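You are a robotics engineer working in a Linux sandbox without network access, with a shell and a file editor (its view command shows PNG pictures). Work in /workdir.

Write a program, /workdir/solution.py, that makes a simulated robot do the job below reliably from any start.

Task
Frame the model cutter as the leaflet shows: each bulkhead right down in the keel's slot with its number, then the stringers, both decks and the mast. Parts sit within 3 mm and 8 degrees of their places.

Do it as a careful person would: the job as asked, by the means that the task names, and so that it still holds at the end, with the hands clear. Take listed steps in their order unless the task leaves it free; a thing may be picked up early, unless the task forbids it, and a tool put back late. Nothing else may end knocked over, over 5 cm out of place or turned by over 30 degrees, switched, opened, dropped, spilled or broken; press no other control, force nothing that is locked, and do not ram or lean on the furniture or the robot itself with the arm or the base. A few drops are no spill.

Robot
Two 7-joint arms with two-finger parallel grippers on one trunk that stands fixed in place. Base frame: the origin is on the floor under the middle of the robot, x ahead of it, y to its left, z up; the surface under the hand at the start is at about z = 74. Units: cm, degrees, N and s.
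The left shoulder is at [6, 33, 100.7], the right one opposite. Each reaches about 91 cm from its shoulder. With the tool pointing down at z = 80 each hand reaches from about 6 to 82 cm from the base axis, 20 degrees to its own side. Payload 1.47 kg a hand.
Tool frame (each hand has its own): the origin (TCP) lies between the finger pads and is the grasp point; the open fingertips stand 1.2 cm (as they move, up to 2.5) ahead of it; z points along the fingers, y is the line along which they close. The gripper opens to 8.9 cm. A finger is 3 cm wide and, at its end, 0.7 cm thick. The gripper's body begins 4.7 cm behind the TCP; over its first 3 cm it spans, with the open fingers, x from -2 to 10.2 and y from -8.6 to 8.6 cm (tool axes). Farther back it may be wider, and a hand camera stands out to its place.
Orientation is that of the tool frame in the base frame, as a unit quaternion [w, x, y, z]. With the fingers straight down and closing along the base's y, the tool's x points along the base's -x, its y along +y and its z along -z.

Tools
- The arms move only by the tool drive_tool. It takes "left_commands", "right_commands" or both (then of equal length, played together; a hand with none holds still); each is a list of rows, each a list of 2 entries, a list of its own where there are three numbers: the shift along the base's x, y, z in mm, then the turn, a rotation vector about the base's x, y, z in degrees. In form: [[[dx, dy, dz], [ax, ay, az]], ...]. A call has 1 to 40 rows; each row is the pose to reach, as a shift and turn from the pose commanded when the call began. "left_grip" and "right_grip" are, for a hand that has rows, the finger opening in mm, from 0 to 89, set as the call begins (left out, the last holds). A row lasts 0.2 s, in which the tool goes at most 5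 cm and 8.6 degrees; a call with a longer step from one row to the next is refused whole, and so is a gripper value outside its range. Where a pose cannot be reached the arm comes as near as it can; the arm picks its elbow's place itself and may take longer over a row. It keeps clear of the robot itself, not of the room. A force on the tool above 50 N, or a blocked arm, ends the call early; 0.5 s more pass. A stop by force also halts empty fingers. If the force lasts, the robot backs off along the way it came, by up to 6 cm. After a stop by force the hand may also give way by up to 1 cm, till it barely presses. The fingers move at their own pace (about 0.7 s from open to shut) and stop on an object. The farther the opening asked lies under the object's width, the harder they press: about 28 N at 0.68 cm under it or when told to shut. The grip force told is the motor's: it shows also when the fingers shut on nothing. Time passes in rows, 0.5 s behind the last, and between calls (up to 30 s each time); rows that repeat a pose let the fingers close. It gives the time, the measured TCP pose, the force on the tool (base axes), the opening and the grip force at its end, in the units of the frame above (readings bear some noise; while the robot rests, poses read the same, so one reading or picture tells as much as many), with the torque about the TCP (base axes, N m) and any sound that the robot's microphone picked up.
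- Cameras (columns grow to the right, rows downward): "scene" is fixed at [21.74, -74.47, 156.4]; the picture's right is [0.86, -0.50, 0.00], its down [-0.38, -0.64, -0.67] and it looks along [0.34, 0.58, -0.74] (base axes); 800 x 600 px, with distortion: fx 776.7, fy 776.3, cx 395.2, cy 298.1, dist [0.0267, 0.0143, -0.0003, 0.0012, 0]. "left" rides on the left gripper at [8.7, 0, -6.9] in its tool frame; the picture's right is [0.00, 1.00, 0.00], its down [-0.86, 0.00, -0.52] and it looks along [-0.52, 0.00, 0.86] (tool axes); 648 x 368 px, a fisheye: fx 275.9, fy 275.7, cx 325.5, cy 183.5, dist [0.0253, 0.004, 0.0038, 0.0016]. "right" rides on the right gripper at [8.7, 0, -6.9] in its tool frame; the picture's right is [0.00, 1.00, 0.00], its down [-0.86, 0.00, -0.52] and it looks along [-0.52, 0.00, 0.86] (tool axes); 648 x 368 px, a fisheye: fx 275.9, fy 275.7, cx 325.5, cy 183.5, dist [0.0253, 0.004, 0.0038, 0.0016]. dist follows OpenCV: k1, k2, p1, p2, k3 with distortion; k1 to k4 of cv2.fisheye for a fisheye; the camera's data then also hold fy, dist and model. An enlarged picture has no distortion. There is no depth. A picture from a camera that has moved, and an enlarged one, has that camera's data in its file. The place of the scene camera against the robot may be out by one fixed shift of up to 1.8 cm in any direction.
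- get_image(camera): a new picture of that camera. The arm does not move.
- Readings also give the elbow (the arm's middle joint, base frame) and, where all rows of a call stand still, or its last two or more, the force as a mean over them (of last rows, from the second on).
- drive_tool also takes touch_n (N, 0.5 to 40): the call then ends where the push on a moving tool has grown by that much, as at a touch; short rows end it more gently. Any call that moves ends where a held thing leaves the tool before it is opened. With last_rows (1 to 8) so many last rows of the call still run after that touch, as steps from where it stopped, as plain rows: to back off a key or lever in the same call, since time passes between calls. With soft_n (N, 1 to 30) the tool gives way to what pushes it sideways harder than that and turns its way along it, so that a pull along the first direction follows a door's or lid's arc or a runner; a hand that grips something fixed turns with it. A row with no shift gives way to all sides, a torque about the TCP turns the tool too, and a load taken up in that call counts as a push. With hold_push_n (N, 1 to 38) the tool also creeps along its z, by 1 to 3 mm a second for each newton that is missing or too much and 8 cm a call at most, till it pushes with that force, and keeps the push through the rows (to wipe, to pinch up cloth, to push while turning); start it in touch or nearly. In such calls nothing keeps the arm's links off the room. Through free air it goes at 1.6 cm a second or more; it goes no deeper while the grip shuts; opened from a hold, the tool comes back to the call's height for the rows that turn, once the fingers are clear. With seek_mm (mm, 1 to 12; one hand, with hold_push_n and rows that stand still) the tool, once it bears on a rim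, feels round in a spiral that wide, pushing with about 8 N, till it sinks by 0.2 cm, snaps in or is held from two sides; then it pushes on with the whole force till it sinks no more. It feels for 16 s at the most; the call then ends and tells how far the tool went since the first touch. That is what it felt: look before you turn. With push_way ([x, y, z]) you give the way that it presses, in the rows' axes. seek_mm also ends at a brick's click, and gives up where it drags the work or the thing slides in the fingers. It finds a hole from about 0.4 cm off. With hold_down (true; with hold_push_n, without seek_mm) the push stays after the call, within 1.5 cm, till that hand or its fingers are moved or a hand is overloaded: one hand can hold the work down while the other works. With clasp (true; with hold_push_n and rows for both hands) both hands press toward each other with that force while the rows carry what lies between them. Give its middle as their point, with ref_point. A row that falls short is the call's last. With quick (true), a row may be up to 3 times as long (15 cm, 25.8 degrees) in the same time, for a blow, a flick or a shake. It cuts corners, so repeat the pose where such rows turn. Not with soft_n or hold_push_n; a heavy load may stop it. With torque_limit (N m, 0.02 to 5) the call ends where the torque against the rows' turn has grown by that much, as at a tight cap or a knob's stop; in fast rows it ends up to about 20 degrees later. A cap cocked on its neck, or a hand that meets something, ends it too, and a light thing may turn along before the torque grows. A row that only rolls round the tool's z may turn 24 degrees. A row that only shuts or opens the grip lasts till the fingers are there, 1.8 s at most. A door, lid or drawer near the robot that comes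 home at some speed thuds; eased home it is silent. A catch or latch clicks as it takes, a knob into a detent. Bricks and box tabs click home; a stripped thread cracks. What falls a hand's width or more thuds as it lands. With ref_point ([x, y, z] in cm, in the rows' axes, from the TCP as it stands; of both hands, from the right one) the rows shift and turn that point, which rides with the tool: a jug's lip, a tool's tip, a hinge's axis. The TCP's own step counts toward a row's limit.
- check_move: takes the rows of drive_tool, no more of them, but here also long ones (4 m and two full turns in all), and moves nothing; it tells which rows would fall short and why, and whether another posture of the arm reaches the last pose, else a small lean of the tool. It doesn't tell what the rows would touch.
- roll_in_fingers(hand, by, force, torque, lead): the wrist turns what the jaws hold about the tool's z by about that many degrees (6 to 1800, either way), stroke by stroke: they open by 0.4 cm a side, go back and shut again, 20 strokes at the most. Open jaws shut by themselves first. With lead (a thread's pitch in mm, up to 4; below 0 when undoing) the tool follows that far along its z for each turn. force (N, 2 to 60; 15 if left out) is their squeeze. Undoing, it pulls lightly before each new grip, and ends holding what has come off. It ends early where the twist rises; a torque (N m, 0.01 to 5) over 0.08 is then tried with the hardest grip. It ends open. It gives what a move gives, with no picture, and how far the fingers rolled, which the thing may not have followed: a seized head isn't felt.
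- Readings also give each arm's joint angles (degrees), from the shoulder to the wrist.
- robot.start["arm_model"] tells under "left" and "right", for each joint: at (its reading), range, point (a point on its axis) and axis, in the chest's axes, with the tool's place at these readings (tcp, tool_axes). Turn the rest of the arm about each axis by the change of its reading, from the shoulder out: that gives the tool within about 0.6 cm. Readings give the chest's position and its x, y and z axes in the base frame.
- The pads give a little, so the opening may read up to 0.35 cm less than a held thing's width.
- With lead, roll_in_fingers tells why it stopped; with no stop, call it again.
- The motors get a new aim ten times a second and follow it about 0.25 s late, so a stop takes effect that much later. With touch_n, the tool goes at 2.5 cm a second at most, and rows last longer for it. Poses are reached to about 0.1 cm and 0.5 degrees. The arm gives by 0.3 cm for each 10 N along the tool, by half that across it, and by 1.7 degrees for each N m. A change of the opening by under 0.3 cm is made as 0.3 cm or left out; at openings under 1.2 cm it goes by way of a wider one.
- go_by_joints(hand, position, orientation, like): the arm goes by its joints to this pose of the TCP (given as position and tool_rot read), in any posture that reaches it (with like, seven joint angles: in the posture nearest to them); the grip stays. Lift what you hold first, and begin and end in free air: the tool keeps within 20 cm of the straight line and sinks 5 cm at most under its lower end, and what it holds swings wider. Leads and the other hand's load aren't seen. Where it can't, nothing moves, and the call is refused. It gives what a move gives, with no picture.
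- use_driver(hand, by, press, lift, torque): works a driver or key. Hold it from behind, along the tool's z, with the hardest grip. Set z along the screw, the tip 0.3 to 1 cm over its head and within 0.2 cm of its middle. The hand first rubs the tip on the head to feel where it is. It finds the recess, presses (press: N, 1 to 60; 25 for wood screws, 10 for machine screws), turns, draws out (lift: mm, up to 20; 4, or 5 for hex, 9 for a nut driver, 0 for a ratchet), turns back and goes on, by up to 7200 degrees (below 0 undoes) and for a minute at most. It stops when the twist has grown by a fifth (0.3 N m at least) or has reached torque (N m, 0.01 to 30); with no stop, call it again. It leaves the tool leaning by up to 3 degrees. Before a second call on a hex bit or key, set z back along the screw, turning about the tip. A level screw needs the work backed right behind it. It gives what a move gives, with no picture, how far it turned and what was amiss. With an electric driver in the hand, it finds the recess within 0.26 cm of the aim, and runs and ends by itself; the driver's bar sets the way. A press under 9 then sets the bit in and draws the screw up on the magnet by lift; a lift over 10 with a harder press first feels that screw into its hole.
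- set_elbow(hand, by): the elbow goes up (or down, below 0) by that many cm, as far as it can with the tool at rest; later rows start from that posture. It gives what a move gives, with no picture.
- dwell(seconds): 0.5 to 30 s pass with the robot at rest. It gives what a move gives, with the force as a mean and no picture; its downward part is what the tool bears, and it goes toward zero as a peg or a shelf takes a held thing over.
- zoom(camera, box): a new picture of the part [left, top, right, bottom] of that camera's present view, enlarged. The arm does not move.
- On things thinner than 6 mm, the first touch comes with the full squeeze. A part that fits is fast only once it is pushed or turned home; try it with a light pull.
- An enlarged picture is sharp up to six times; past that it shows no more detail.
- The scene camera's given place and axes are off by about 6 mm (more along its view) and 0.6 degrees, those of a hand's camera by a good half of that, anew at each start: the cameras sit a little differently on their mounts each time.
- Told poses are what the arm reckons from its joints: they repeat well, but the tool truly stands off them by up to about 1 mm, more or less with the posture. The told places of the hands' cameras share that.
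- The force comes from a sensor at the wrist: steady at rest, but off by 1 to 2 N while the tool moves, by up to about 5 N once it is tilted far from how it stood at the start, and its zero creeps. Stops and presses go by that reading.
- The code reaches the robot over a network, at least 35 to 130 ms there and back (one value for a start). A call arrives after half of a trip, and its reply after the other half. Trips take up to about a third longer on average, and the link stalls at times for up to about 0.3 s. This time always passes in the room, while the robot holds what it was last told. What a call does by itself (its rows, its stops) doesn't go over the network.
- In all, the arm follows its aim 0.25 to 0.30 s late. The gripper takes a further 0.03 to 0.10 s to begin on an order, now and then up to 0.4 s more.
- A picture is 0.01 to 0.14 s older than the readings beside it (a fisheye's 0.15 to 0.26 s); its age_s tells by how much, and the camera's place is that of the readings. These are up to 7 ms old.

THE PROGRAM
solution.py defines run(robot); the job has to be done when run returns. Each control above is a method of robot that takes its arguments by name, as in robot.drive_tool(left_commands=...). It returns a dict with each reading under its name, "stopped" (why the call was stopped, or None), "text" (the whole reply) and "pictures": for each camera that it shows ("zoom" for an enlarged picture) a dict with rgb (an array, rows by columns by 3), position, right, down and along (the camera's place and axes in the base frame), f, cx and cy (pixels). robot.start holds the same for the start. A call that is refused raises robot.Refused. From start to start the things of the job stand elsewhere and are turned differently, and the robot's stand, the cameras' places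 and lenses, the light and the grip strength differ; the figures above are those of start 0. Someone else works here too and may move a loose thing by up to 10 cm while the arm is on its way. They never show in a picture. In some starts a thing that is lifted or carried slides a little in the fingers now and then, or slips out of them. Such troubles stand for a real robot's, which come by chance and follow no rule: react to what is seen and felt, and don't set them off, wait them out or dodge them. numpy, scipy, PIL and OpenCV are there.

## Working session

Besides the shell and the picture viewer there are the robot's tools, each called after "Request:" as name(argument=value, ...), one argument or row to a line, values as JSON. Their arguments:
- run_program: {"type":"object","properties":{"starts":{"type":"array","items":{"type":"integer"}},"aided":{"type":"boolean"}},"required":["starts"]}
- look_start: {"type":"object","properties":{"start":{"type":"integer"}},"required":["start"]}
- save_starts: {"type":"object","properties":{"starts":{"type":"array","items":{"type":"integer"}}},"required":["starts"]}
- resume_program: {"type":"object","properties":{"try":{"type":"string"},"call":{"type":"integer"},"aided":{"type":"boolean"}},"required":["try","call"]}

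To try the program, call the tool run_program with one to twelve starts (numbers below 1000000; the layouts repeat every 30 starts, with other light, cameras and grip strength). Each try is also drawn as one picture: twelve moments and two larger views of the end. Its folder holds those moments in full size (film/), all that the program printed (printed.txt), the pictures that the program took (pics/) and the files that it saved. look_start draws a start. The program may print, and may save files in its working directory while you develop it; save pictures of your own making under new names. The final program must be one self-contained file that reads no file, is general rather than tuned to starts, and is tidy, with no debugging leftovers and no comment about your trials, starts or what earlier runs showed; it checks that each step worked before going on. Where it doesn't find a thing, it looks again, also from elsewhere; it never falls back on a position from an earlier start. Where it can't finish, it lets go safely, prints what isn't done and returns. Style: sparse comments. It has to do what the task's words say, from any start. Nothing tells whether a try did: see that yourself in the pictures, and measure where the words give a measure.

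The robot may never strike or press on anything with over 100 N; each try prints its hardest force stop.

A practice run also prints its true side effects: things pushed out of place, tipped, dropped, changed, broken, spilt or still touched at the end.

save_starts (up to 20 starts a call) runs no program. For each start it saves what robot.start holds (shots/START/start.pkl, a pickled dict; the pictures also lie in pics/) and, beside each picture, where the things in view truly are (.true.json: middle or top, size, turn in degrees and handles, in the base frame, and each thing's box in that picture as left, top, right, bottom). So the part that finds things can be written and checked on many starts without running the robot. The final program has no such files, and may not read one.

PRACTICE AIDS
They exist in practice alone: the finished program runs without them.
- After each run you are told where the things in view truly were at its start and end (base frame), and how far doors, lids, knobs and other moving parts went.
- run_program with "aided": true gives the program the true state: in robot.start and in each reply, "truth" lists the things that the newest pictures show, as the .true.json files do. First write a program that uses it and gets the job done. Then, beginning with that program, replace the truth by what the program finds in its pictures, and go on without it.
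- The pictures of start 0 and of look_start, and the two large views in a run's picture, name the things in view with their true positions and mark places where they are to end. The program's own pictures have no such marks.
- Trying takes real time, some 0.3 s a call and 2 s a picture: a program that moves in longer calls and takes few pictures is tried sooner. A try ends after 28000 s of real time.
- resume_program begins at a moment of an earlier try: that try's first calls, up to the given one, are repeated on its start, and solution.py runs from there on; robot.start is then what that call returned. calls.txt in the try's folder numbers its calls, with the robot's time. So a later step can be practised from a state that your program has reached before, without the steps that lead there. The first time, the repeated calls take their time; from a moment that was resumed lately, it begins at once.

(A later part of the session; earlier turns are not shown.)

```bash
cd /workdir; n=$(grep -n "PICK first stringer" runs/031_start54/notes.txt | head -1 | cut -d: -f1); tail -n +$n runs/031_start54/notes.txt | grep -v "stand \|  rack" | head -75 | cut -c1-170
```

```text
[73 604] PICK first stringer left 2.00 0.80 [-6 0 2.63 180 0 0] 0.00
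[74 619] locate first stringer 0.73 [0.26 -0.06 0 -0 0.01 -0.52]
[74 627] grasp False 0.80 0.81 [-0.01 0.02 -0.08 -0.1 0.04 0.15] [-0.2 -0.3 -0.2]
[75 634] held first stringer 0.72 [-0 0.01 -0 0 -0.12 0.04]
[75 634]   keel 0.94 [0.11 0.06 -0.01 0 -0.05 -0.35] 635
[76 638] held first stringer 0.76 [-0 0.02 -0 0 -0.16 0.03]
[76 638]   keel 0.89 [-0.03 -0 0.02 -0.01 -0.02 0.02] 465
[76 644]   push [0 0] 0.00 [0.09 -0.02 -0.06 0.35 -0.15 -0.08] [-2.4 0 5.7] False
[77 650] SEATED first stringer 0.76 [0.01 -0.06 -0.01 0.14 -0.15 -0.13]
[77 650] PICK second stringer right 0.67 0.80 [-2 0 2.63 180 0 0] 0.00
[78 664] locate second stringer 0.71 [0 0.15 -0 0.02 0 0.14]
[78 672] grasp False 0.80 0.81 [-0.02 0.02 -0.12 0.01 0.11 -0.16] [0.4 -0.1 0.8]
[79 684] held second stringer 0.68 [0 -0.04 0.01 -0.02 -0.06 -0.07]
[79 684]   keel 0.92 [-0.04 -0.07 -0.03 -0.01 0.02 0.31] 409
[80 687] held second stringer 0.80 [0 -0.04 0 -0.01 0.02 -0.1]
[80 687]   keel 0.85 [-0.02 0.04 0 0.01 0.01 0.01] 332
[80 693]   push [0 0] 0.00 [-0 -0.13 -0.07 -0.36 0.16 0.05] [0.2 -0.8 7.3] False
[81 698] SEATED second stringer 0.68 [0 -0.02 -0 0.06 -0.01 0.06]
[82 703] SEATED first stringer 0.87 [0.04 -0.01 -0.01 0.11 0.02 0.07]
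[82 703] SEATED second stringer 0.52 [0 -0 0 0.08 0.01 0.13]
[83 709] SEATED second stringer 0.63 [0 -0.01 -0.01 0.07 -0.01 0.05]
[83 709] PICK fore deck right 0.00 2.80 [1.75 0 2.93 180 0 0] 0.00
[84 718] locate fore deck 0.96 [0.12 0.03 -0.02 0.02 -0.08 0.03]
[84 727] grasp False 2.80 2.79 [0 0.01 -0.08 -0.23 0.14 -0.21] [0.6 0.1 1.1]
[85 735] held fore deck 0.97 [-0.01 -0.03 -0 -0.06 0.12 -0.16]
[85 735]   keel 0.99 [-0.02 0.12 -0.01 0.02 -0.03 0.06] 316
[86 739] held fore deck 0.98 [-0.01 -0.03 -0 -0.07 0.17 -0.11]
[86 739]   keel 1.00 [0.02 -0.01 -0.01 -0 -0.01 0.03] 127
[86 744]   push [0 0] 0.00 [-0.07 0.01 0.02 -0.14 -0.06 0.06] [0.3 0 1.5] True
[87 750] SEATED fore deck 1.00 [-0.03 -0.04 -0.01 0.02 -0.08 0.26]
[87 750] PICK aft deck right 0.00 2.80 [-1.55 0 2.93 180 0 0] 0.00
[88 760] locate aft deck 0.97 [-0.09 0.07 -0.02 0.03 0 0.04]
[88 769] grasp False 2.80 2.79 [-0.03 0 -0.06 -0.03 -0.25 -0.1] [0.2 -0.1 1.1]
[89 778] held aft deck 0.88 [0.01 -0.02 -0.02 -0.05 -0.06 -0.08]
[89 778]   keel 0.97 [-0.01 -0.11 0.01 -0 0.04 -0.06] 215
[90 782] held aft deck 0.92 [0.01 -0.03 -0.02 -0.07 -0.04 -0.13]
[90 782]   keel 0.99 [-0.02 0.02 0.02 0 -0.01 0.02] 188
[90 787]   push [0 0] 0.00 [-0.02 0.07 -0 -0.05 -0.13 0.29] [0.2 0 1.5] True
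[91 792] SEATED aft deck 0.41 [-0.01 0 0.01 -0.02 0.03 0.31]
[94 808]   identify aft deck 2 0.97 [66.76 -26.79 83.37 6.11 4.34 -89.14]
[94 808] PICK aft deck right 0.00 2.80 [-1.55 0 2.93 0 180 0] 6.76
[95 815] locate aft deck 0.99 [0.01 0 0.01 0.03 0.11 -0]
[95 825] grasp False 2.80 2.79 [-0 0.01 -0.08 -0.09 0.05 -0.26] [-0.2 0.3 0.6]
[96 829] held aft deck 0.80 [0.02 -0.04 0.03 -0.31 -0.51 0.1]
[96 829]   keel 0.98 [-0 -0.01 0.01 -0.01 0.01 -0.05] 333
[96 834] short None [1.55 2.47 -1.33 -0.3 -0.07 -0.01] [54.8 31.1 2.4 73 -27.5 54.9 -109.4]
[98 834] measure aft deck 0.98 0.93 [0.1 0.08 0.01 0.04 -0 -0.2] (0.77 280) (0.83 125) [0.02 -0.05 0.03 -0.76 -0.33 -0.09]
[99 843] held aft deck 0.85 [-0.01 0.01 -0.01 0.06 -0.05 -0.04]
[99 843]   keel 1.00 [0 -0.02 -0.01 0 0.01 0.05] 322
[100 847] held aft deck 0.90 [-0.01 0.01 -0.01 0.06 -0.01 -0.05]
[100 847]   keel 0.99 [0.02 0.02 0.01 0.01 -0.02 -0.06] 96
[100 852]   push [0 0] 0.00 [-0.03 0.04 0 -0.02 0.06 -0.01] [-0.2 0 1.8] True
[101 858] SEATED aft deck 0.42 [0.05 -0.03 0.48 0.28 -0.02 -1.09]
[104 873]   identify aft deck 2 0.98 [66.75 -26.8 83.37 6.2 4.09 -89.75]
[104 873] PICK aft deck right 0.00 2.80 [-1.55 0 2.93 0 180 0] 6.69
[105 880] locate aft deck 0.99 [-0.01 -0.01 0.01 0 0.08 -0.04]
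[105 889] grasp False 2.80 2.79 [-0.03 0.01 -0.08 -0.05 -0.01 -0.11] [0.3 0.3 0.8]
[106 893] held aft deck 0.86 [-0.02 -0.03 0.01 -0.16 -0.02 -0.06]
[106 893]   keel 0.97 [-0.01 0.02 0.01 0.01 0.03 -0.05] 335
[106 900] short None [1.51 2.48 -1.44 -0.07 0.27 -0.12] [55.2 31.2 1.8 72.5 -26.6 55 -109.6]
[108 900] measure aft deck 0.96 0.93 [0.1 0.01 0.02 0.02 -0 -0.19] (0.76 280) (0.78 129) [-0.01 -0.04 0.01 -0.29 0.16 -0.09]
[109 909] held aft deck 0.82 [-0.01 0 0 0.02 -0.28 -0.07]
[109 909]   keel 0.98 [0.02 -0.01 0 -0.02 -0 0.02] 334
[110 913] held aft deck 0.90 [-0.01 0 0 0 -0.26 -0.09]
[110 913]   keel 0.97 [-0.01 0.04 0.01 0.03 -0.02 0.02] 100
[110 919]   push [0 0] 0.00 [0.02 0.03 -0.01 -0.03 -0.26 0.29] [-0.1 0.1 1.8] True
[111 924] SEATED aft deck 0.41 [0.02 -0.03 0.5 0.25 0.08 -0.89]
[114 940]   identify aft deck 2 0.98 [66.77 -26.79 83.35 6.27 3.65 -89.37]
[114 940] PICK aft deck right 0.00 2.80 [-1.55 0 2.93 0 180 0] 6.54
[115 945] locate aft deck 0.98 [0.01 -0.01 0.02 0.02 0.09 -0.06]
[115 954] grasp False 2.80 2.79 [0 0.02 -0.08 0.09 0.09 0.19] [0.4 0.2 1]
[116 958] held aft deck 0.84 [0 -0.03 0.03 0.07 -0 -0.14]
[116 958]   keel 0.98 [-0.02 -0.02 0 -0.02 0.02 -0.03] 332
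[116 965] short None [1.49 2.32 -1.25 0.03 -0.17 -0.09] [55.2 31.4 1.7 72.6 -27 54.6 -109.5]
[118 965] measure aft deck 0.98 0.95 [0.1 0.05 0.01 0.03 0 -0.23] (0.79 281) (0.88 127) [0.02 -0.03 0.02 0.02 -0.01 -0.13]
```

```bash
cd /workdir; n=$(grep -n "PICK first stringer" runs/031_start82/notes.txt | head -1 | cut -d: -f1); tail -n +$n runs/031_start82/notes.txt | grep -v "stand \|  rack" | head -50 | cut -c1-230
```

```text
[62 600] PICK first stringer left 3.80 0.80 [-10.01 -0 3.02 -176.07 -0 -37.42] 24.00
[63 614] locate first stringer 0.83 [0.06 -0 -0 0 0 -0.09]
[63 616] grasp stopped in row 3 (left hand): the force on the tool changed by as much as was asked; the commanded pose now lies on the row's line, as far along as the tool got 0.80 2.08 [-0.13 0.08 5.34 -0.14 -0.25 0.07] [-1.2 -0.
[66 641]   identify first stringer 2 0.98 [71.12 12.82 73.97 1.37 -0.52 -44.07]
[66 641] TROUBLE the first stringer was not as it had been
[66 641] PICK first stringer left 3.80 0.80 [-10.01 0 3.02 0 156 0] 24.00
[67 658] locate first stringer 0.51 [-0.04 -0.02 -0 0.01 0.02 -0.21]
[67 660] grasp stopped in row 2 (left hand): the force on the tool changed by as much as was asked; the commanded pose now lies on the row's line, as far along as the tool got 0.80 2.04 [0.13 -0.03 5.39 -0.02 0.1 0.19] [-0.5 -0.4 
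[70 686]   identify first stringer 2 0.97 [71.13 12.84 73.91 1.33 -0.55 -44.12]
[70 686] TROUBLE the first stringer was not as it had been
[70 686] PICK first stringer left 5.80 0.80 [-10.01 -0 3.02 -176.07 -0 -37.42] 24.00
[71 700] locate first stringer 0.84 [-0.03 -0.06 -0 0 -0 -0.07]
[71 702] grasp stopped in row 2 (left hand): the force on the tool changed by as much as was asked; the commanded pose now lies on the row's line, as far along as the tool got 0.80 2.04 [-0.13 0.1 5.46 -0.08 -0.14 -0.03] [-0.6 -0.
[74 727]   identify first stringer 2 0.97 [71.14 12.84 73.93 1.21 -0.39 -44.09]
[74 727] TROUBLE the first stringer was not as it had been
[74 727] PICK second stringer right 0.67 0.80 [2 0 2.63 0 180 0] 0.00
[75 737] locate second stringer 0.99 [0.01 -0.04 0 0 -0.02 0.08]
[75 745] grasp False 0.80 0.79 [-0 -0.01 -0.11 -0.12 -0.13 -0.19] [0.4 0.3 1.2]
[76 753] held second stringer 0.43 [0 -0.02 0.54 -0.01 -0.01 0.03]
[76 753]   keel 0.93 [0.02 -0.04 -0 0.01 -0.02 -0] 566
[78 760] measure second stringer 0.93 0.92 [-0.01 0.01 -0.03 0.02 0.01 -0.06] (0.18 73) (0.34 210) [-0.62 0.04 2.37 0.28 5.33 0.11]
[80 774] measure second stringer 0.93 0.92 [-0.05 0.01 -0.01 0.02 -0 -0.02] (0.44 63) (0.48 143) [0.49 -0.02 0.03 0 -0.72 -0.07]
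[80 774] PASS second stringer 3.80 0.80 [10.01 -0 -1.62 -37.42 0 176.07] [43.96 4.66 96.77 60.16 -46.72 71.53]
[81 791] held second stringer 0.42 [-0 0 0 -0.02 -0 0.08]
[82 796] locate second stringer 0.68 [0.01 0.03 0 0.02 -0 -0.04]
[82 804] grasp False 0.80 0.79 [-0.03 0 -0.09 0.12 -0 0.11] [-0.5 -0.1 -0.3]
[82 815] detour the robot refused a move: it found no way there; nothing moved
[83 828] held second stringer 0.75 [-0.34 0.03 0.74 -0.02 0.03 0.02]
[83 828]   keel 0.95 [0.02 0.02 0.01 -0.01 -0.02 -0.1] 618
[85 835] measure second stringer 0.94 0.88 [-0.01 -0.03 -0.02 0.03 -0 0.14] (0.61 66) (0.42 176) [0.35 -0.01 0.14 0.22 -0.13 0.34]
[86 844] held second stringer 0.68 [-0.04 -0 0.09 0 -0.07 0]
[86 844]   keel 0.96 [-0.03 0.01 0 0 -0 0.02] 627
[87 848] held second stringer 0.61 [-0 -0 0.01 0 -0.11 -0]
[87 848]   keel 0.94 [0.03 0 -0.02 -0 0.01 -0.02] 534
[87 852]   push [0 0] 0.00 [-0 0.01 -0.54 -0.35 0.08 -0.12] [-1.3 -0.5 1] True
[89 860] measure second stringer 0.95 0.88 [-0 -0.06 -0.02 0.03 0.01 0.14] (0.59 66) (0.43 179) [0.32 -0 0.13 0.29 -0.2 0.12]
[90 869] held second stringer 0.69 [-0.07 -0.01 0.16 -0.02 -0.05 0.02]
[90 869]   keel 0.94 [-0.02 -0.01 -0.02 -0.01 -0 0.02] 619
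[91 873] held second stringer 0.63 [-0 -0.02 0 -0.03 -0.1 0.03]
[91 873]   keel 0.93 [0 -0.01 0 -0 0.02 -0.02] 527
[91 878]   push [0 0] 0.00 [-0.08 0.04 -0.56 -0.06 0.03 -0.06] [-1 -0.2 1.3] True
[93 886] measure second stringer 0.95 0.87 [0 -0.03 -0.03 0.03 -0 0.12] (0.61 66) (0.46 182) [-1.32 -0.01 -0.59 0.25 -0.05 0.06]
[93 886] PASS second stringer 0.67 0.80 [2 0 2.63 0 180 0] [43.96 4.66 96.76 59.74 -46.83 71.42]
[93 895] detour the robot refused a move: it found no way there; nothing moved
[94 906] held second stringer 0.84 [-0 -0.01 0.01 -0.03 -0.17 0.01]
[95 911] locate second stringer 0.50 [-0 -0.07 -0 0 0 -0.1]
[97 922] measure second stringer 0.86 0.83 [0.03 0.02 -0.02 0.01 0.03 0.17] (0.58 109) (0.39 163) [-0.28 -0.01 -0.25 -0.27 -0.5 -0.22]
[97 922] PASS second stringer 0.67 0.80 [2 0 2.63 0 180 0] [43.96 4.66 96.76 60.02 -46.78 71.37]
[98 930] held second stringer 0.83 [-0 0.01 0.02 0.06 -0.25 -0.07]
[99 935] locate second stringer 0.55 [-0 -0.06 -0 0 0 0.03]
```

```bash
cd /workdir; grep -n "grasp stopped" runs/031_start82/notes.txt | cut -c170-300;  n=$(grep -n "\[99 935\]" runs/031_start82/notes.txt | head -1 | cut -d: -f1); tail -n +$n runs/031_start82/notes.txt | grep -v "stand \|  rack\| keel " | head -60 | cut -c1-200
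```

```text
e tool got 0.80 2.08 [-0.13 0.08 5.34 -0.14 -0.25 0.07] [-1.2 -0.2 1.7]
e tool got 0.80 2.04 [0.13 -0.03 5.39 -0.02 0.1 0.19] [-0.5 -0.4 1.5]
e tool got 0.80 2.04 [-0.13 0.1 5.46 -0.08 -0.14 -0.03] [-0.6 -0.1 2.1]
[99 935] locate second stringer 0.55 [-0 -0.06 -0 0 0 0.03]
[99 943] grasp False 0.80 0.79 [0 -0.04 -0.14 -0.08 -0.1 -0.02] [0.3 -0.4 1.5]
[100 959] held second stringer 0.48 [-0 -0.01 0.35 -0 -0.03 0.01]
[102 966] measure second stringer 0.92 0.90 [0.02 -0.02 -0.03 0.03 0.01 -0.04] (0.24 72) (0.35 185) [-0.56 0.04 2.13 0.04 -0.62 -0.01]
[104 978] measure second stringer 0.92 0.91 [0.03 -0 -0.01 0.01 -0.01 -0.02] (0.56 72) (0.45 130) [-0.82 -0 0 -0.18 -0.93 -0.03]
[104 978] PASS second stringer 3.80 0.80 [10.01 -0 -1.62 -37.42 0 176.07] [43.96 4.65 96.75 58.37 -46.7 73.1]
[105 996] held second stringer 0.55 [-0 -0.02 0 -0.01 0.01 0.12]
[106 1001] locate second stringer 0.86 [-0 0.05 -0 -0.03 0 0.07]
[106 1009] grasp False 0.80 0.79 [0.01 0 -0.09 0 -0.1 0.05] [-1.1 0.1 0]
[106 1019] detour the robot refused a move: it found no way there; nothing moved
[107 1032] held second stringer 0.66 [-0.56 0.03 1.25 -0.03 0.11 0.05]
[109 1039] measure second stringer 0.95 0.87 [0.06 -0.03 -0.01 0.04 -0.01 0.14] (0.60 68) (0.52 165) [-0.37 -0.01 -0.63 0.11 -2.79 0.14]
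[109 1039] PASS second stringer 0.67 0.80 [2 0 2.63 0 180 0] [43.96 4.65 96.75 58.06 -46.73 73.18]
[109 1049] detour the robot refused a move: it found no way there; nothing moved
[110 1061] held second stringer 0.87 [-0 -0 0.01 0.01 -0.18 -0.02]
[111 1066] locate second stringer 0.59 [0.07 -0.06 -0 0 -0.01 -0.05]
[111 1074] grasp False 0.80 0.79 [0.02 0.01 -0.13 0.01 -0.11 -0.03] [-0.9 -0.4 1.8]
[112 1089] held second stringer 0.60 [-0 -0.02 0.93 -0.01 0.02 0.03]
[114 1096] measure second stringer 0.90 0.91 [0.01 -0.03 -0.03 0.03 0 -0.05] (0.51 70) (0.28 162) [-0.49 0.01 1.13 0.06 -9.53 0.11]
[116 1108] measure second stringer 0.91 0.92 [-0.03 -0.03 -0.02 0.02 -0 -0.02] (0.64 73) (0.48 131) [-0.88 -0 0.07 -0.25 -0.75 -0.07]
[116 1108] PASS second stringer 3.80 0.80 [-10.01 0 -1.62 0 24 0] [43.76 4.64 96.83 9.62 90.65 -104.45]
[117 1123] held second stringer 0.53 [-0 -0.02 0.01 0.01 -0.13 -0.03]
[118 1128] locate second stringer 0.67 [0.39 -0.06 -0.18 -0.04 0 -0.09]
[118 1136] grasp True 0.80 0.00 [0.02 -0 -0.12 0.18 0 -0.14] [-1 0.3 -0.2]
[120 1151] measure second stringer 0.00 0.93 [-0 -0.06 -0.02 0.01 0.01 -0.05] (0.67 76) (0.58 192) [-0.75 -0.03 -0.01 -0.13 0.34 0.09]
[120 1151] PASS second stringer 3.80 0.80 [10.01 -0 -1.62 -37.42 0 176.07] [43.96 4.65 96.73 57.02 -46.66 74.32]
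[121 1165] held second stringer 0.69 [-0.16 0.02 -0.06 0 -0 0.01]
[122 1170] locate second stringer 0.89 [-0 0.06 -0 -0.04 -0 0.09]
[122 1179] grasp False 0.80 0.79 [0.03 0 -0.09 0.14 0.01 0.07] [-0.3 0.3 -0.3]
[122 1189] detour the robot refused a move: it found no way there; nothing moved
[123 1202] held second stringer 0.71 [-0.32 0.02 0.71 -0.02 -0.02 0.03]
[125 1209] measure second stringer 0.95 0.86 [0.03 0.02 -0.02 0.04 -0.01 0.11] (0.60 68) (0.57 176) [0.42 -0 0.19 0.45 -0.99 0.14]
[126 1218] held second stringer 0.67 [-0.38 0.03 0.81 -0.05 0.12 0.06]
[127 1222] held second stringer 0.66 [-0 0 0 -0.01 -0.07 0.02]
[127 1226]   push [0.15 0] 0.00 [0.01 0.19 -0.61 0.07 -0.16 -0.01] [-1 0.2 0.9] True
[129 1235] measure second stringer 0.97 0.88 [0.03 -0.02 -0.02 0.04 -0.01 0.13] (0.56 66) (0.57 184) [-1.38 0 -0.63 0.35 0.07 0.25]
[129 1235] PASS second stringer 0.67 0.80 [2 0 2.63 0 180 0] [43.96 4.66 96.76 59.8 -46.84 71.3]
[129 1244] detour the robot refused a move: it found no way there; nothing moved
[130 1255] held second stringer 0.88 [-0 0.01 0.01 0.02 -0.16 0.03]
[131 1260] locate second stringer 0.66 [0 -0.03 -0 0 -0 -0.05]
[131 1268] grasp False 0.80 0.79 [0.01 -0.02 -0.1 0.07 0.08 -0.15] [-0.1 -0.2 1.5]
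[132 1283] held second stringer 0.74 [0 -0.02 0.34 -0 0 -0.03]
[134 1290] measure second stringer 0.93 0.92 [0.02 0.01 -0.02 0.02 0 -0.07] (0.81 75) (0.90 147) [-1.33 -0.01 0.04 -0.5 -0.01 -0.06]
[134 1290] PASS second stringer 3.80 0.80 [10.01 -0 -1.62 -37.42 0 176.07] [43.96 4.65 96.74 57.23 -46.65 74.19]
[135 1306] held second stringer 0.95 [0.39 -0 0.15 -0.01 0.23 0.05]
[136 1310] locate second stringer 0.97 [-0.03 0.02 -0.01 0.03 -0 -0.06]
[136 1319] grasp False 0.80 0.79 [-0.04 -0.01 -0.09 -0.03 -0.16 -0.16] [-0.7 0.5 -0.2]
[136 1329] detour the robot refused a move: it found no way there; nothing moved
[137 1342] held second stringer 0.78 [-0.3 0.02 0.67 0.03 -0.01 -0.07]
[139 1349] measure second stringer 0.96 0.87 [0.02 -0.04 -0.01 0.03 -0 0.13] (0.56 66) (0.60 174) [0.31 -0.01 0.14 0.26 -0.04 0.13]
[140 1358] held second stringer 0.63 [-0.14 0.01 0.31 -0.03 -0.05 0.05]
[141 1362] held second stringer 0.82 [-0.19 0.01 0.42 -0.02 -0.05 0.02]
[141 1367]   push [0 0.15] 0.00 [-0.02 -0.06 0.01 0.1 -0.44 0.17] [-3.6 0.8 6.4] False
[142 1373] SEATED second stringer 0.92 [0.38 -0.1 0.1 0 -0.02 0.14]
[145 1394]   identify second stringer 2 0.88 [63.33 -21.38 83.83 121.95 131.36 1.38]
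[145 1394] PICK second stringer right 1.07 0.80 [1.48 0 -1.48 18.82 -0 179.01] 12.00
[146 1403] locate second stringer 0.95 [0.04 -0.01 0 -0 -0.01 0.02]
[146 1411] grasp False 0.80 0.79 [0.01 0.01 -0.03 -0.03 0.11 0.09] [0.5 -0.2 3.4]
[147 1422] held second stringer 0.81 [-0 -0.02 -0.01 -0.04 0.01 -0.12]
[147 1428] short None [1.15 2.16 -1.03 -0.13 -0.21 0.08] [54.7 21.1 2.3 88.5 -29.7 51.2 -102.3]
```

```bash
cd /workdir; n=$(grep -n "PICK first stringer" runs/031_start61/notes.txt | head -1 | cut -d: -f1); tail -n +$n runs/031_start61/notes.txt | grep -v "stand \|  rack\| keel " | head -60 | cut -c1-170
```

```text
[58 569] PICK first stringer left 2.00 0.80 [-6 0 2.63 180 0 0] 0.00
[59 582] locate first stringer 0.94 [0.06 -0.05 -0 0 -0.03 0.07]
[59 590] grasp False 0.80 0.80 [0.02 0.04 -0.1 -0 -0.09 -0.21] [0.2 -0.4 -0.8]
[60 598] held first stringer 0.75 [0 -0.01 0.01 0.01 0.02 -0.01]
[61 601] held first stringer 0.63 [-0 -0 -0 0 -0.07 -0.03]
[61 607]   push [0 0] 0.00 [0.11 -0.02 -0.03 -0.17 0.07 -0.06] [-0.1 -0.3 -0.1] True
[62 613] SEATED first stringer 0.81 [0.06 -0.03 -0.01 0.07 -0.09 -0.13]
[62 613] PICK second stringer right 0.67 0.80 [-2 0 2.63 180 0 0] 0.00
[63 624] locate second stringer 0.95 [0.03 0.04 -0 -0 -0.05 0.16]
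[63 634] grasp False 0.80 0.80 [0.04 0.01 0.03 -0.11 0.06 -0.03] [1 0.1 -0.4]
[64 642] held second stringer 0.87 [0 0.02 0 0 -0.05 0.13]
[65 646] held second stringer 0.82 [-0 0.02 0 -0 -0.04 0.14]
[65 652]   push [0 0] 0.00 [-0.01 0.15 -0.02 0.39 -0.28 -0.22] [1.3 0.3 7.4] False
[66 658] SEATED second stringer 0.62 [-0 0.04 0 -0.1 -0.03 0.03]
[67 666] SEATED first stringer 0.83 [0.05 0 -0.01 0.1 -0.03 0.07]
[67 666] SEATED second stringer 0.60 [-0 0.1 0.07 -0.17 -0.24 1.39]
[67 666] PICK fore deck right 0.00 2.80 [1.75 0 2.93 180 0 0] 0.00
[68 675] locate fore deck 0.97 [-0.26 -0.08 -0.01 0.05 -0.09 -0.46]
[68 685] grasp False 2.80 2.81 [-0.03 0.01 0.02 0.16 0.13 0.2] [0.3 -0.3 2.2]
[69 693] held fore deck 0.96 [0.03 0.01 -0.01 0.06 0.01 0.08]
[70 697] held fore deck 0.95 [0.03 0.01 -0.01 0.05 0.09 0.1]
[70 702]   push [0 0] 0.00 [-0.05 0.02 -0 -0.01 -0.02 -0.17] [0.7 0 0.3] True
[71 707] SEATED fore deck 1.00 [0.02 0.02 -0 -0.06 0.02 -0.12]
[71 707] PICK aft deck right 0.00 2.80 [-1.55 0 2.93 180 0 0] 0.00
[72 716] locate aft deck 0.96 [-0.03 -0.14 -0.04 0.02 -0.16 -0.11]
[72 727] grasp False 2.80 2.81 [0.02 -0.03 -0.01 -0.11 -0.07 0.22] [0.8 0 -0.2]
[73 736] held aft deck 0.88 [-0.01 0.01 -0 0.01 -0.11 0.18]
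[74 740] held aft deck 0.88 [-0.01 0.01 0 -0.01 -0.16 0.16]
[74 744]   push [0 0] 0.00 [-0.02 0.1 1.2 0.44 0.09 0.19] [0.9 0.1 2.4] True
[74 753] short None [0.81 1.19 -0.68 -0.01 0.07 0.16] [59 30.8 2.4 73.8 -27.1 53.8 -110.7]
[76 753] measure aft deck 0.94 0.94 [0.04 0.12 0.02 0.04 -0.01 0.16] (0.78 293) (0.88 131) [-0.03 0.01 0.02 0.15 -0.08 0.22]
[77 766] held aft deck 0.89 [0.02 -0 -0.02 -0.06 -0.05 0.02]
[78 770] held aft deck 0.89 [0.02 -0 -0.02 -0.03 -0.15 -0.01]
[78 774]   push [0 0] 0.00 [0 0.1 1.21 0.24 -0.02 -0.32] [0.3 0.3 2.2] True
[78 782] short None [0.86 1.24 -0.67 -0.03 -0.2 -0.15] [59 30.3 2.4 74.8 -27.4 53.2 -110.3]
[80 782] measure aft deck 0.93 0.96 [0.04 0.18 0.03 0.05 -0.02 0.18] (0.80 293) (0.91 190) [-0 -0 -0.01 -0.02 0.1 -0.02]
[81 793] held aft deck 0.91 [0.02 0 -0.01 -0.03 -0.05 0.11]
[82 797] held aft deck 0.90 [0.02 0 -0.01 0 -0.19 -0.05]
[82 801]   push [0.15 0] 0.00 [-0.07 0.32 1.17 0.4 0.26 0.39] [-0.2 0.1 2] True
[82 810] short None [0.86 1.29 -0.73 -0.11 -0.04 0.11] [58.8 30.9 2.4 73.6 -27.2 53.9 -110.7]
[84 810] measure aft deck 0.95 0.95 [0.07 0.11 0 0.04 -0.01 0.18] (0.84 293) (0.88 128) [-0 0 0.01 0.27 -0.12 0.04]
[85 820] held aft deck 0.90 [0.02 0 -0.03 -0.1 -0 0.04]
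[86 824] held aft deck 0.92 [0.02 -0 -0.02 -0.08 -0.05 0.03]
[86 828]   push [0 0.15] 0.00 [-0.2 0.34 1.15 1 0.35 -0.19] [-0.5 0.1 2.3] True
[86 838] short None [0.68 1 -0.63 0.01 -0.04 -0.18] [58.8 31.2 2.2 73.2 -26.9 53.8 -111.1]
[88 838] measure aft deck 0.95 0.96 [0.09 0.08 0.02 0.03 -0 0.13] (0.85 293) (0.86 189) [-0 -0 -0 -0.12 -0.04 -0.06]
[89 848] held aft deck 0.90 [0.02 -0 -0.02 -0.04 0.08 0.05]
[90 852] held aft deck 0.89 [0.02 -0 -0.02 -0.02 0.04 0.03]
[90 856]   push [-0.15 0] 0.00 [-0.05 0.19 1.16 1.01 0.21 -0.22] [0.4 0 2.2] True
[90 866] short None [0.71 1.1 -0.68 0.02 -0.06 -0.06] [58.9 30.8 2.3 73.8 -26.9 53.5 -111]
[92 866] measure aft deck 0.93 0.94 [0.09 0.07 0.02 0.03 -0 0.17] (0.83 293) (0.81 130) [0.01 0 -0 -0.01 -0.16 0.02]
[93 877] held aft deck 0.88 [0 -0 -0.02 -0.1 0.17 0.07]
[94 881] held aft deck 0.88 [0.01 -0 -0.02 -0.05 0.01 -0.11]
[94 885]   push [-0 -0.15] 0.00 [0.14 0.4 1.17 0.98 0.54 -0.02] [0.2 0.4 2.1] True
[94 893] short None [1.05 1.5 -0.83 0.11 0.17 0.04] [58.9 30.7 2.2 74 -26.9 53.6 -110.6]
[96 893] measure aft deck 0.94 0.95 [0.03 0.06 0.02 0.04 0.01 0.23] (0.83 293) (0.84 128) [0 0 0 0.07 -0.03 -0.01]
[96 893] SET DOWN aft deck 7
[99 941]   identify aft deck 1 0 False
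[99 941]   identify aft deck 37 0.97 [42.08 14.01 73.95 -0.09 -0.11 179.86]
[99 941] PICK aft deck right 0.00 2.80 [-1.55 0 2.93 0 180 0] 0.00
```

```bash
cd /workdir; cat dev/sv.py; cat src/b_models.py | sed -n 1,113p; sed -n 330,448p src/c_view.py
```

```text
exec(open('/workdir/dev/common.py').read())
L=load(sys.argv[1]); cols=int(sys.argv[2]); ims=[]
shapes={f'bulkhead {n}':bulkhead_shape(n) for n in BULKHEADS}
shapes.update({'first stringer':stringer_shape(),'second stringer':stringer_shape(),'mast':mast_shape(),'keel':keel_shape(),'rack':rack_shape(),
 'fore deck':deck_shape([(-3.7, 0.8), (-1.1, 2.5), (3.7, 3.8)], 1.75),'aft deck':deck_shape([(-3.5, 4.4), (1.3, 3.4), (3.5, 2.6)], -1.55)})
for i in sys.argv[3:]:
    raw=i.endswith('r'); e=L[int(i.rstrip('rk'))]
    im=(255*(e['pic']['rgb']/255)**.7).astype(np.uint8)
    if not raw and 'part' in e: im=draw(view_of(e),shapes[e['name']],e['part'],s=1,im=im)
    if i.endswith('k'): im=draw(view_of(e),shapes['keel'],e['keel'],s=1,im=im)
    cv2.putText(im,i+' '+e['tag'],(5,20),0,.6,(0,255,255),2); ims.append(im)
grid(ims,cols)


# ---------------------------------------------------------------- the kit

TABLE = 74.0
DECK_LEVEL = 9.2

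# Number: width, height and fullness of the section.
BULKHEADS = {1: (4.8, 5.6, 1.3), 2: (7.2, 6.1, 1.55), 3: (9.0, 6.4, 1.9), 4: (10.0, 6.4, 2.3), 5: (10.6, 6.4, 2.5),
             6: (10.3, 6.4, 2.3), 7: (9.6, 6.3, 1.95), 8: (8.4, 6.0, 1.7), 9: (6.6, 5.5, 1.5)}

# Outlines of the numbers on the keel's board, in tenths of a millimetre.
DIGITS = {
    1: "-16,101 -68,69 -74,29 -25,67 -16,63 -17,-77 -21,-84 -71,-81 -71,-111 70,-111 72,-106 75,-81 26,-84 23,-78 "
       "24,103",
    2: "-37,97 -61,78 -70,57 -77,44 -35,43 -21,69 5,72 23,63 29,39 19,18 -62,-59 -74,-83 -77,-111 68,-111 71,-106 "
       "73,-77 -16,-79 -32,-76 -14,-57 42,-10 59,10 67,31 66,64 52,86 30,98 -1,103",
    3: "-15,104 -47,95 -65,77 -76,53 -70,49 -36,47 -27,67 -10,74 7,73 19,65 26,48 22,26 6,15 -25,14 -25,-21 -17,-17 "
       "10,-20 25,-30 31,-45 28,-65 14,-78 -7,-81 -27,-74 -41,-49 -65,-52 -86,-48 -65,-87 -47,-102 -22,-110 11,-111 "
       "47,-101 69,-73 69,-33 51,-11 23,-3 60,21 66,55 58,79 40,95 17,103",
    4: "16,65 16,46 16,-36 11,-38 -54,-39 -48,-33 | 12,102 6,99 -82,-36 -83,-60 -78,-67 13,-66 17,-71 15,-110 "
       "21,-110 56,-113 52,-64 85,-70 83,-36 54,-40 54,98 49,102",
    5: "-62,102 -69,-17 -32,-15 -12,0 15,-1 33,-20 35,-50 26,-71 5,-81 -23,-76 -36,-54 -80,-56 -68,-77 -54,-96 "
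       "-29,-109 9,-111 40,-103 61,-86 74,-62 75,-17 61,11 36,28 -2,32 -31,13 -26,69 -21,74 63,73 63,78 67,102",
    6: "-4,-3 21,-9 33,-34 29,-63 17,-76 5,-80 -10,-79 -25,-68 -33,-41 -28,-15 | 11,103 -26,98 -53,77 -69,41 -74,-3 "
       "-71,-45 -59,-79 -37,-102 -8,-111 24,-109 47,-98 63,-79 72,-48 68,-11 47,15 21,24 -8,23 -36,2 -38,11 -28,52 "
       "-12,70 13,71 30,52 69,55 57,76 42,93",
    7: "64,102 -62,102 -75,107 -72,74 -73,69 13,69 35,72 -27,-31 -44,-107 -39,-111 -5,-111 0,-107 4,-70 21,-15 70,69 "
       "72,104",
    8: "-11,-13 16,-15 32,-31 32,-66 16,-84 -16,-84 -32,-68 -35,-37 -26,-22 | -16,75 10,76 27,63 28,28 12,13 -13,14 "
       "-28,28 -29,59 | -14,103 -49,91 -67,69 -70,43 -63,21 -36,0 -64,-18 -74,-40 -74,-64 -66,-84 -49,-100 -20,-110 "
       "20,-110 53,-98 72,-72 72,-32 56,-10 33,-3 65,25 68,59 56,83 33,99",
    9: "-6,72 17,67 32,37 27,5 2,-8 -21,-2 -33,20 -32,51 -21,66 | -15,102 -43,93 -62,76 -72,53 -72,10 -56,-20 "
       "-30,-35 7,-34 40,-6 29,-51 21,-69 4,-80 -20,-79 -34,-58 -70,-62 -65,-77 -47,-101 -21,-110 8,-111 38,-100 "
       "61,-70 71,-28 70,32 61,64 46,87 21,100",
}


def slot_of(number):
    return 4.0 * number - 20


def cut(middle, width, mouth, floor):
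    """A chamfered slot in an outline that runs to the right."""
    left, right, throat = middle - width / 2, middle + width / 2, mouth - 0.225
    return [(left - 0.15, mouth), (left, throat), (left, floor), (right, floor), (right, throat), (right + 0.15, mouth)]


def keel_shape():
    """x runs from the bow to the stern; the origin is under the middle of the board."""
    bow = [(-15.5, 1.6), (-17.25, 2.0), (-19.0, 3.2), (-20.2, 5.6), (-20.7, 9.2), (-19.0, 9.2), (-17.6, 7.0)]
    slots = [corner for number in BULKHEADS for corner in cut(slot_of(number), 0.536, 7.0, 5.0)]
    stern = [(17.6, 7.0), (18.6, 9.2), (20.0, 9.2), (20.0, 8.0), (18.5, 1.6)]
    shape = Shape().prism(bow + slots + stern, -0.25, 0.25, "xz")
    shape.prism(rectangle(-21.5, 21.5, -6.79, 6.79), 0, 1.48, rims=(1,), sides=0)
    shape.block(rectangle(-15.2, 18.2, -1.2, 1.2), 1.4, 2.4)
    shape.prism(rectangle(-2.8, -1.2, -0.8, 0.8), 7.0, 8.6).mark(circle(-2, 0, 0.45), shift(z=8.6))
    for number, text in DIGITS.items():
        for loop in text.split("|"):
            outline = np.array([pair.split(",") for pair in loop.split()], float) / 100
            shape.mark(outline, shift(slot_of(number), -5.2, 1.62))
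    return shape


def bulkhead_shape(number):
    """The origin is the middle of the top edge; y is across the faces."""
    width, height, fullness = BULKHEADS[number]
    angles = np.linspace(0, np.pi / 2, 9)
    side = zip(0.8 + (width / 2 - 0.8) * np.cos(angles) ** (2 / fullness), -height * np.sin(angles) ** (2 / fullness))
    notch = cut(2.8, 0.87, 0, -0.7) if 3 <= number <= 7 else []
    slot = [(0.418, -height), (0.268, 0.225 - height), (0.268, -4.2)]
    shape = Shape(0.15).prism(mirrored(notch + list(side) + slot), -0.25, 0.25, "xz", sides=3)
    if number in (2, 8):
        shape.prism(rectangle(-0.9, 0.9, -0.25, 0.25), 0, 0.4, rims=())
        shape.mark(rectangle(-0.8, 0.8, -0.15, 0.15), shift(z=0.6))
    return shape


def rack_shape():
    shape = Shape(0.3, mahogany=True)
    shape.prism(rectangle(-17.49, 17.49, -6.18, 6.18), 0, 0.74, rims=(1,), sides=0)
    for row, side in itertools.product((-4.8, 0, 4.8), (-1, 1)):
        shape.prism(rectangle(-17, 17, row + 0.33 * side, row + 0.9 * side), 0.7, 2.26, rims=(1,), sides=0)
    shape.prism(rectangle(17.5, 20.4, 3.4, 6.2), 0, 0.74, rims=(1,), sides=0)
    return shape.prism(circle(19, 4.8, 0.9), 0.7, 3.4, rims=(1,))


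def rack_seams():
    """The rack's fainter edges: round its base and along the feet of its rails."""
    shape = Shape(0.3).mark(rectangle(-17.49, 17.49, -6.18, 6.18), shift(z=0.02))
    for row, side in itertools.product((-4.8, 0, 4.8), (-1, 1)):
        shape.mark(rectangle(-17.02, 17.02, row + 0.31 * side, row + 0.92 * side), shift(z=0.76))
    return shape


def stringer_shape():
    return Shape(0.35, 10, mahogany=True).prism(rectangle(-9.5, 9.5, -0.4, 0.4), 0, 1.4)


def deck_shape(half_outline, house):
    """x points to the stern; the origin is in the underside."""
    outline = half_outline + [(x, -y) for x, y in reversed(half_outline)]
    shape = Shape(0.15).prism(outline, 0, 0.3, rims=(1,), sides=0).mark(outline, turn(X, 180))
    shape.prism(rectangle(house - 1.85, house + 1.85, -1.4, 1.4), 0.3, 1.8)
    for x, y in itertools.product(house + vec(-0.925, 0, 0.925), (-0.6, 0.6)):
        shape.mark(rectangle(x - 0.25, x + 0.25, y - 0.4, y + 0.4), shift(z=1.82))
    return shape


def mast_shape():
    """The origin is the middle of the foot."""
    shape = Shape(0.3).prism(circle(0, 0, 0.4, 24), 0, 11.6, rims=(-1,))
    return shape.block(circle(0, 0, 0.35), 11.6, 13).prism(circle(0, 0, 0.31, 24), 13, 15, rims=(1,))
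            ranges[far] = window, possible[window]
    peaks = []
    for direction in sphere(150, part.symmetries):
        facing = swivel(direction, -Z)
        edges = part.shape.seen(middle + distance * direction)
        if len(edges) < 20:
            continue
        local, along = apply(facing, edges[:, 0] - middle), apply(facing, edges[:, 1]) @ (1, 1j, 0)
        lengths = np.cumsum(np.abs(along))
        some = np.searchsorted(lengths, (np.arange(44) + 0.5) / 44 * lengths[-1])
        points, normals = local[some] @ (1, 1j, 0) * distance / (distance + local[some, 2]), 1j * along[some]
        bulk = (0.5 + cv2.contourArea(cv2.convexHull(np.float32(local[:, :2]))) / radius ** 2) ** 0.3
        for roll in np.arange(0, 360, np.clip(45 / radius, 3, 12)):
            spin = np.exp(1j * np.radians(roll))
            layers = [maps[k] for k in np.round(np.angle(normals * spin, deg=True) / 15).astype(int) % 12]
            for far, ((rows, columns), possible) in ranges.items():
                cells = points * spin / far / cell + (rim + rows.start + 0.5) + 1j * (rim + columns.start + 0.5)
                score = np.zeros(possible.shape, np.int16)
                for layer, i, j in zip(layers, cells.real.astype(int).tolist(), cells.imag.astype(int).tolist()):
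                    score += layer[i:i + len(score), j:j + score.shape[1]]
                score *= possible
                best = np.unravel_index(score.argmax(), score.shape)
                peaks.append((score[best] * bulk, rays[rows, columns][best], far, roll, facing))
    poses = []
    for _, ray, far, roll, facing in sorted(peaks, key=first_item, reverse=True)[:3000]:
        pose = turned(camera, swivel(camera[:3, 2], ray)) @ shift(z=far) @ turn(Z, roll) @ facing @ shift(*-middle)
        alike = [other for known_ray, other in poses if known_ray @ ray > np.cos(1.5 / distance)]
        if len(alike) < 5 and all(gap(pose, other)[1] > 25 for other in alike):
            poses.append((ray, pose))
        if len(poses) == count:
            break
    return [pose for _, pose in poses]


def evidence(views, shape, pose, others, within=1.5):
    share, count = support(views, shape, pose, others, within)
    return (share - 0.3) * count


def plate_poses(views, part, point, others):
    """Poses of a plate, lying any way round, that pictures from several sides may agree on."""
    shape = part.shape
    for view in views:
        poses = [fit([view], shape, pose, LOOSE, None, (12, 6, 3)) for pose in scan(view, part, point)]
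        for pose in sorted(poses, key=lambda pose: -evidence([view], shape, pose, None))[:6]:
            ray = pose[:3, :3].T @ unit(apply(pose, part.middle) - view.pose[:3, 3])
            for other in views:
                if other is not view:
                    guess = nearby([other], shape, pose, spread(4, 0.1)[:, None] * np.r_[ray, 0, 0, 0], None, 1)[0]
                    yield fit(views, shape, guess, LOOSE, others, (12, 6, 3, 2))


class Strips:
    """How clearly a strip of wood runs along each line of an enlarged picture, by the line's angle and offset."""

    def __init__(self, view, hues, halves):
        self.view, self.centre, self.reach = view, (len(view.rgb) - 1) / 2 * (1 + 1j), len(view.rgb)
        gradients = view.edges_of(hues)
        v, u = np.nonzero(np.abs(gradients) > 9)
        points, gradients = u + 1j * v - self.centre, gradients[v, u]
        sizes, votes = np.abs(gradients), np.zeros((720, 2 * self.reach), np.float32)
        for k, spin in enumerate(np.exp(-1j * np.radians(np.arange(720) / 2))):
            near = (gradients * spin ** 2).real > 0.96 * sizes
            offsets = np.round((points[near] * spin).real).astype(int) + self.reach
            votes[k] = np.bincount(offsets, sizes[near] / (sizes[near] + 25), 2 * self.reach)
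        self.score = np.max([np.minimum(np.roll(votes, half, 1), np.roll(votes, -half, 1)) for half in halves], 0)
        self.score = cv2.GaussianBlur(self.score, (0, 0), 1)

    def along(self, starts, ends):
        """The scores of the lines through these pairs of points in space."""
        a, b = (self.view.project(points) @ (1, 1j) - self.centre for points in (starts, ends))
        angle = np.angle(1j * (b - a)) % (2 * np.pi)
        return sample(self.score, np.stack([(a * np.exp(-1j * angle)).real + self.reach, 2 * np.degrees(angle)], -1))

    def best(self, count):
        """The clearest strips, each as the normal of its plane through the camera."""
        score, lens = self.score[:360].copy(), self.view.picture
        for _ in range(count):
            angle, offset = np.unravel_index(score.argmax(), score.shape)
            score[max(angle - 5, 0):angle + 6, max(offset - 7, 0):offset + 8] = 0
            ends = self.centre + (offset - self.reach + 1j * vec(-150, 150)) * np.exp(1j * np.radians(angle / 2))
            rays = np.c_[ends.real - lens["cx"], ends.imag - lens["cy"], [lens["f"]] * 2]
            yield self.view.pose[:3, :3] @ unit(np.cross(*rays))


def rod_lines(strips, point, slopes, count):
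    """Lines with these slopes that pass near the point and along a strip in each picture, as frames with x along them."""
    slopes, offsets, lines = np.radians(slopes)[:, None, None], spread(9, 0.15)[:, None], []
    for own in strips:
        for normal in own.best(12):
            flatwise = unit(np.cross(Z, normal))
            ways = np.cos(slopes) * flatwise + np.sin(slopes) * np.cross(normal, flatwise)
            middles = point - (point - own.view.pose[:3, 3]) @ normal * normal + offsets * np.cross(normal, ways)
            score = np.sum([np.sqrt(strip.along(middles - 4 * ways, middles + 4 * ways)) for strip in strips], 0)
            best = np.unravel_index(score.argmax(), score.shape)
            way = ways[best[0], 0]
            lines.append((score[best], frame_of(middles[best], [way, unit(np.cross(Z, way)), unit(Z - way[2] * way)])))
    kept = []
    for _, line in sorted(lines, key=first_item, reverse=True):
        if all(np.abs(apply(inverse(line) @ other, [-6 * X, 6 * X])[:, 1:]).max() > 0.4 for other in kept):
            kept.append(line)
    return kept[:count]


def rod_poses(views, part, point, others):
    """Poses of a rod, lying any way round, that pictures from several sides may agree on."""
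    shape, axis, strips = part.shape, part.axis, []
    for view in views:
        scale = view.picture["f"] / np.linalg.norm(point - view.pose[:3, 3])
        strips.append(Strips(view, part.hues, range(int(0.3 * scale), int(1.0 * scale))))
    lines = rod_lines(strips, point, spread(27, 0.6), 10) + rod_lines(strips, point, 90.3 + spread(63, 1), 4)
    for line, spin in itertools.product(lines, (np.eye(4), turn(Z, 180) if part.painted.any() else turn(X, 90))):
        pose = line @ spin @ swivel(axis, X) @ shift(*-part.middle)
        for within in (5, 1.5):
            pose = max((pose @ shift(*x * axis) for x in spread(15, 1.5)),
                       key=lambda pose: evidence(views, shape, pose, None, within))
            pose = fit(views, shape, pose, LOOSE * (1 - np.r_[axis, 0, 0, 0]), others, (8, 4))
        pose = nearby(views, shape, pose, spread(2.5, 0.05)[:, None] * np.r_[axis, 0, 0, 0], others, 1)[0]
        yield fit(views, shape, pose, LOOSE, others, (6, 3, 2))
```

```bash
cd /workdir; python dev/sv.py 031_start61 3 63 64 65 66 67 && grep "spot second\|spot first" runs/031_start61/notes.txt runs/031_start54/notes.txt | cut -c1-150
```

```text
runs/031_start61/notes.txt:[13 87]  spot first stringer 0.8550221 0.95 [64.32 -45.95 74.02 -0.02 0 -16.59]
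runs/031_start61/notes.txt:[13 87]  spot first stringer 0.8506045 0.95 [64.32 -45.95 74.02 -0.03 0.03 163.49]
runs/031_start61/notes.txt:[13 87]  spot first stringer 0.82084787 0.99 [70.39 17.58 74.05 0.02 0 -5.43]
runs/031_start61/notes.txt:[13 87]  spot first stringer 0.8172109 0.99 [70.4 17.58 74.05 -0.01 -0.04 174.55]
runs/031_start61/notes.txt:[13 87]  spot first stringer 0.57284737 0.28 [60.84 19.25 74.06 -0.01 -0 -5.47]
runs/031_start61/notes.txt:[14 87]  spot second stringer 0.8550221 0.95 [64.32 -45.95 74.02 -0.02 0 -16.59]
runs/031_start61/notes.txt:[14 87]  spot second stringer 0.8506045 0.95 [64.32 -45.95 74.02 -0.03 0.03 163.49]
runs/031_start61/notes.txt:[14 87]  spot second stringer 0.57284737 0.34 [60.81 19.26 74.06 -0.01 -0 -5.49]
runs/031_start54/notes.txt:[13 83]  spot first stringer 0.8403536 0.97 [74.43 19.73 74.03 0.04 0.05 -47.72]
runs/031_start54/notes.txt:[13 83]  spot first stringer 0.8330937 0.97 [74.42 19.73 74.03 0.05 -0.05 132.23]
runs/031_start54/notes.txt:[13 83]  spot first stringer 0.65004885 0.79 [72.96 -39.66 74 0.09 -0.02 -163.27]
runs/031_start54/notes.txt:[13 83]  spot first stringer 0.6484693 0.80 [72.94 -39.61 74.06 -0.02 -0.02 16.42]
runs/031_start54/notes.txt:[13 83]  spot first stringer 0.5440532 0.26 [46.94 29.01 73.96 -0.01 -0.01 -87.72]
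runs/031_start54/notes.txt:[14 83]  spot second stringer 0.65004885 0.79 [72.96 -39.66 74 0.09 -0.02 -163.27]
runs/031_start54/notes.txt:[14 83]  spot second stringer 0.6484693 0.80 [72.94 -39.61 74.06 -0.02 -0.02 16.42]
runs/031_start54/notes.txt:[14 83]  spot second stringer 0.5440532 0.26 [46.94 29.01 73.96 -0.01 -0.01 -87.72]
runs/031_start54/notes.txt:[17 93]  spot second stringer 0.81100386 0.50 [75.05 -39.46 74.02 -0 0 13.65]
runs/031_start54/notes.txt:[17 93]  spot second stringer 0.7962345 0.52 [75.07 -39.45 74.02 -0.01 -0 -166.34]
runs/031_start54/notes.txt:[17 93]  spot second stringer 0.5398277 0.25 [87.23 -56.53 73.97 -0 -0.01 -89.48]
runs/031_start54/notes.txt:[20 97]  spot second stringer 0.47627518 0.21 [60.93 30.92 73.99 -0.02 -0.03 -93.79]
runs/031_start54/notes.txt:[20 97]  spot second stringer 0.4645347 0.37 [60.8 33.04 74.02 -0.01 0.01 87.63]
runs/031_start54/notes.txt:[20 97]  spot second stringer 0.4630202 0.31 [60.06 24.21 73.95 0 -0.01 0.24]
runs/031_start54/notes.txt:[20 97]  spot second stringer 0.4606318 0.61 [56.3 -41.74 73.91 -0.02 -0 0.2]
runs/031_start54/notes.txt:[20 97]  spot second stringer 0.4538621 0.19 [46.86 27.33 74 -0.02 -0.02 -93.66]
runs/031_start54/notes.txt:[23 101]  spot second stringer 0.64973575 0.78 [75.14 -39.01 73.99 -0.02 -0.01 16.74]
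runs/031_start54/notes.txt:[23 101]  spot second stringer 0.628541 0.77 [75.16 -38.99 73.99 0.01 -0.04 -163.08]
runs/031_start54/notes.txt:[23 101]  spot second stringer 0.61346585 0.34 [75.15 -56.61 73.99 -0.04 -0.03 -90.33]
runs/031_start54/notes.txt:[23 101]  spot second stringer 0.5782784 0.27 [75.15 -56.55 73.98 -0.04 0.04 89.34]
runs/031_start54/notes.txt:[23 101]  spot second stringer 0.5291402 0.34 [59.58 -47.47 74.01 -0.03 0 0.22]
runs/031_start54/notes.txt:[24 107]  spot second stringer 0.802427 0.53 [75.05 -39.42 74.03 -0 0.01 14.01]
runs/031_start54/notes.txt:[24 107]  spot second stringer 0.79048353 0.53 [75.04 -39.43 74.03 -0.01 -0 -166.08]
runs/031_start54/notes.txt:[24 107]  spot second stringer 0.61640763 0.34 [79.45 -59.2 74.07 0.01 -0 0.27]
runs/031_start54/notes.txt:[27 111]  spot second stringer 0.91477555 0.40 [50.17 -58.63 73.95 -0 0.01 0.43]
runs/031_start54/notes.txt:[27 111]  spot second stringer 0.907629 0.40 [50.2 -58.59 73.99 -0.04 -0 -179.76]
runs/031_start54/notes.txt:[27 111]  spot second stringer 0.6413403 0.24 [60.06 -58.52 74.02 0 0 0.24]
runs/031_start54/notes.txt:[27 111]  spot second stringer 0.6213085 0.13 [60.02 -58.66 74.01 0.04 -0 177.41]
runs/031_start54/notes.txt:[27 111]  spot second stringer 0.5899495 0.34 [66.33 -50.66 73.96 -0.02 0.02 90.02]
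runs/031_start54/notes.txt:[30 116]  spot second stringer 0.8030985 0.54 [75.07 -39.39 74.02 -0 0 13.7]
runs/031_start54/notes.txt:[30 116]  spot second stringer 0.7921453 0.54 [75.07 -39.4 74.02 -0 -0 -166.33]
runs/031_start54/notes.txt:[30 116]  spot second stringer 0.5727591 0.26 [86.15 -56.69 74.03 -0 0.01 -88.17]
runs/031_start54/notes.txt:[33 122]  spot second stringer 0.4937251 0.59 [73.21 -39.45 74.08 -0.02 -0 -164.73]
runs/031_start54/notes.txt:[33 122]  spot second stringer 0.48233622 0.29 [59.62 25.95 74.02 0 -0 0.3]
runs/031_start54/notes.txt:[33 122]  spot second stringer 0.47785762 0.30 [59 25.95 74.01 -0.02 -0 -179.6]
```

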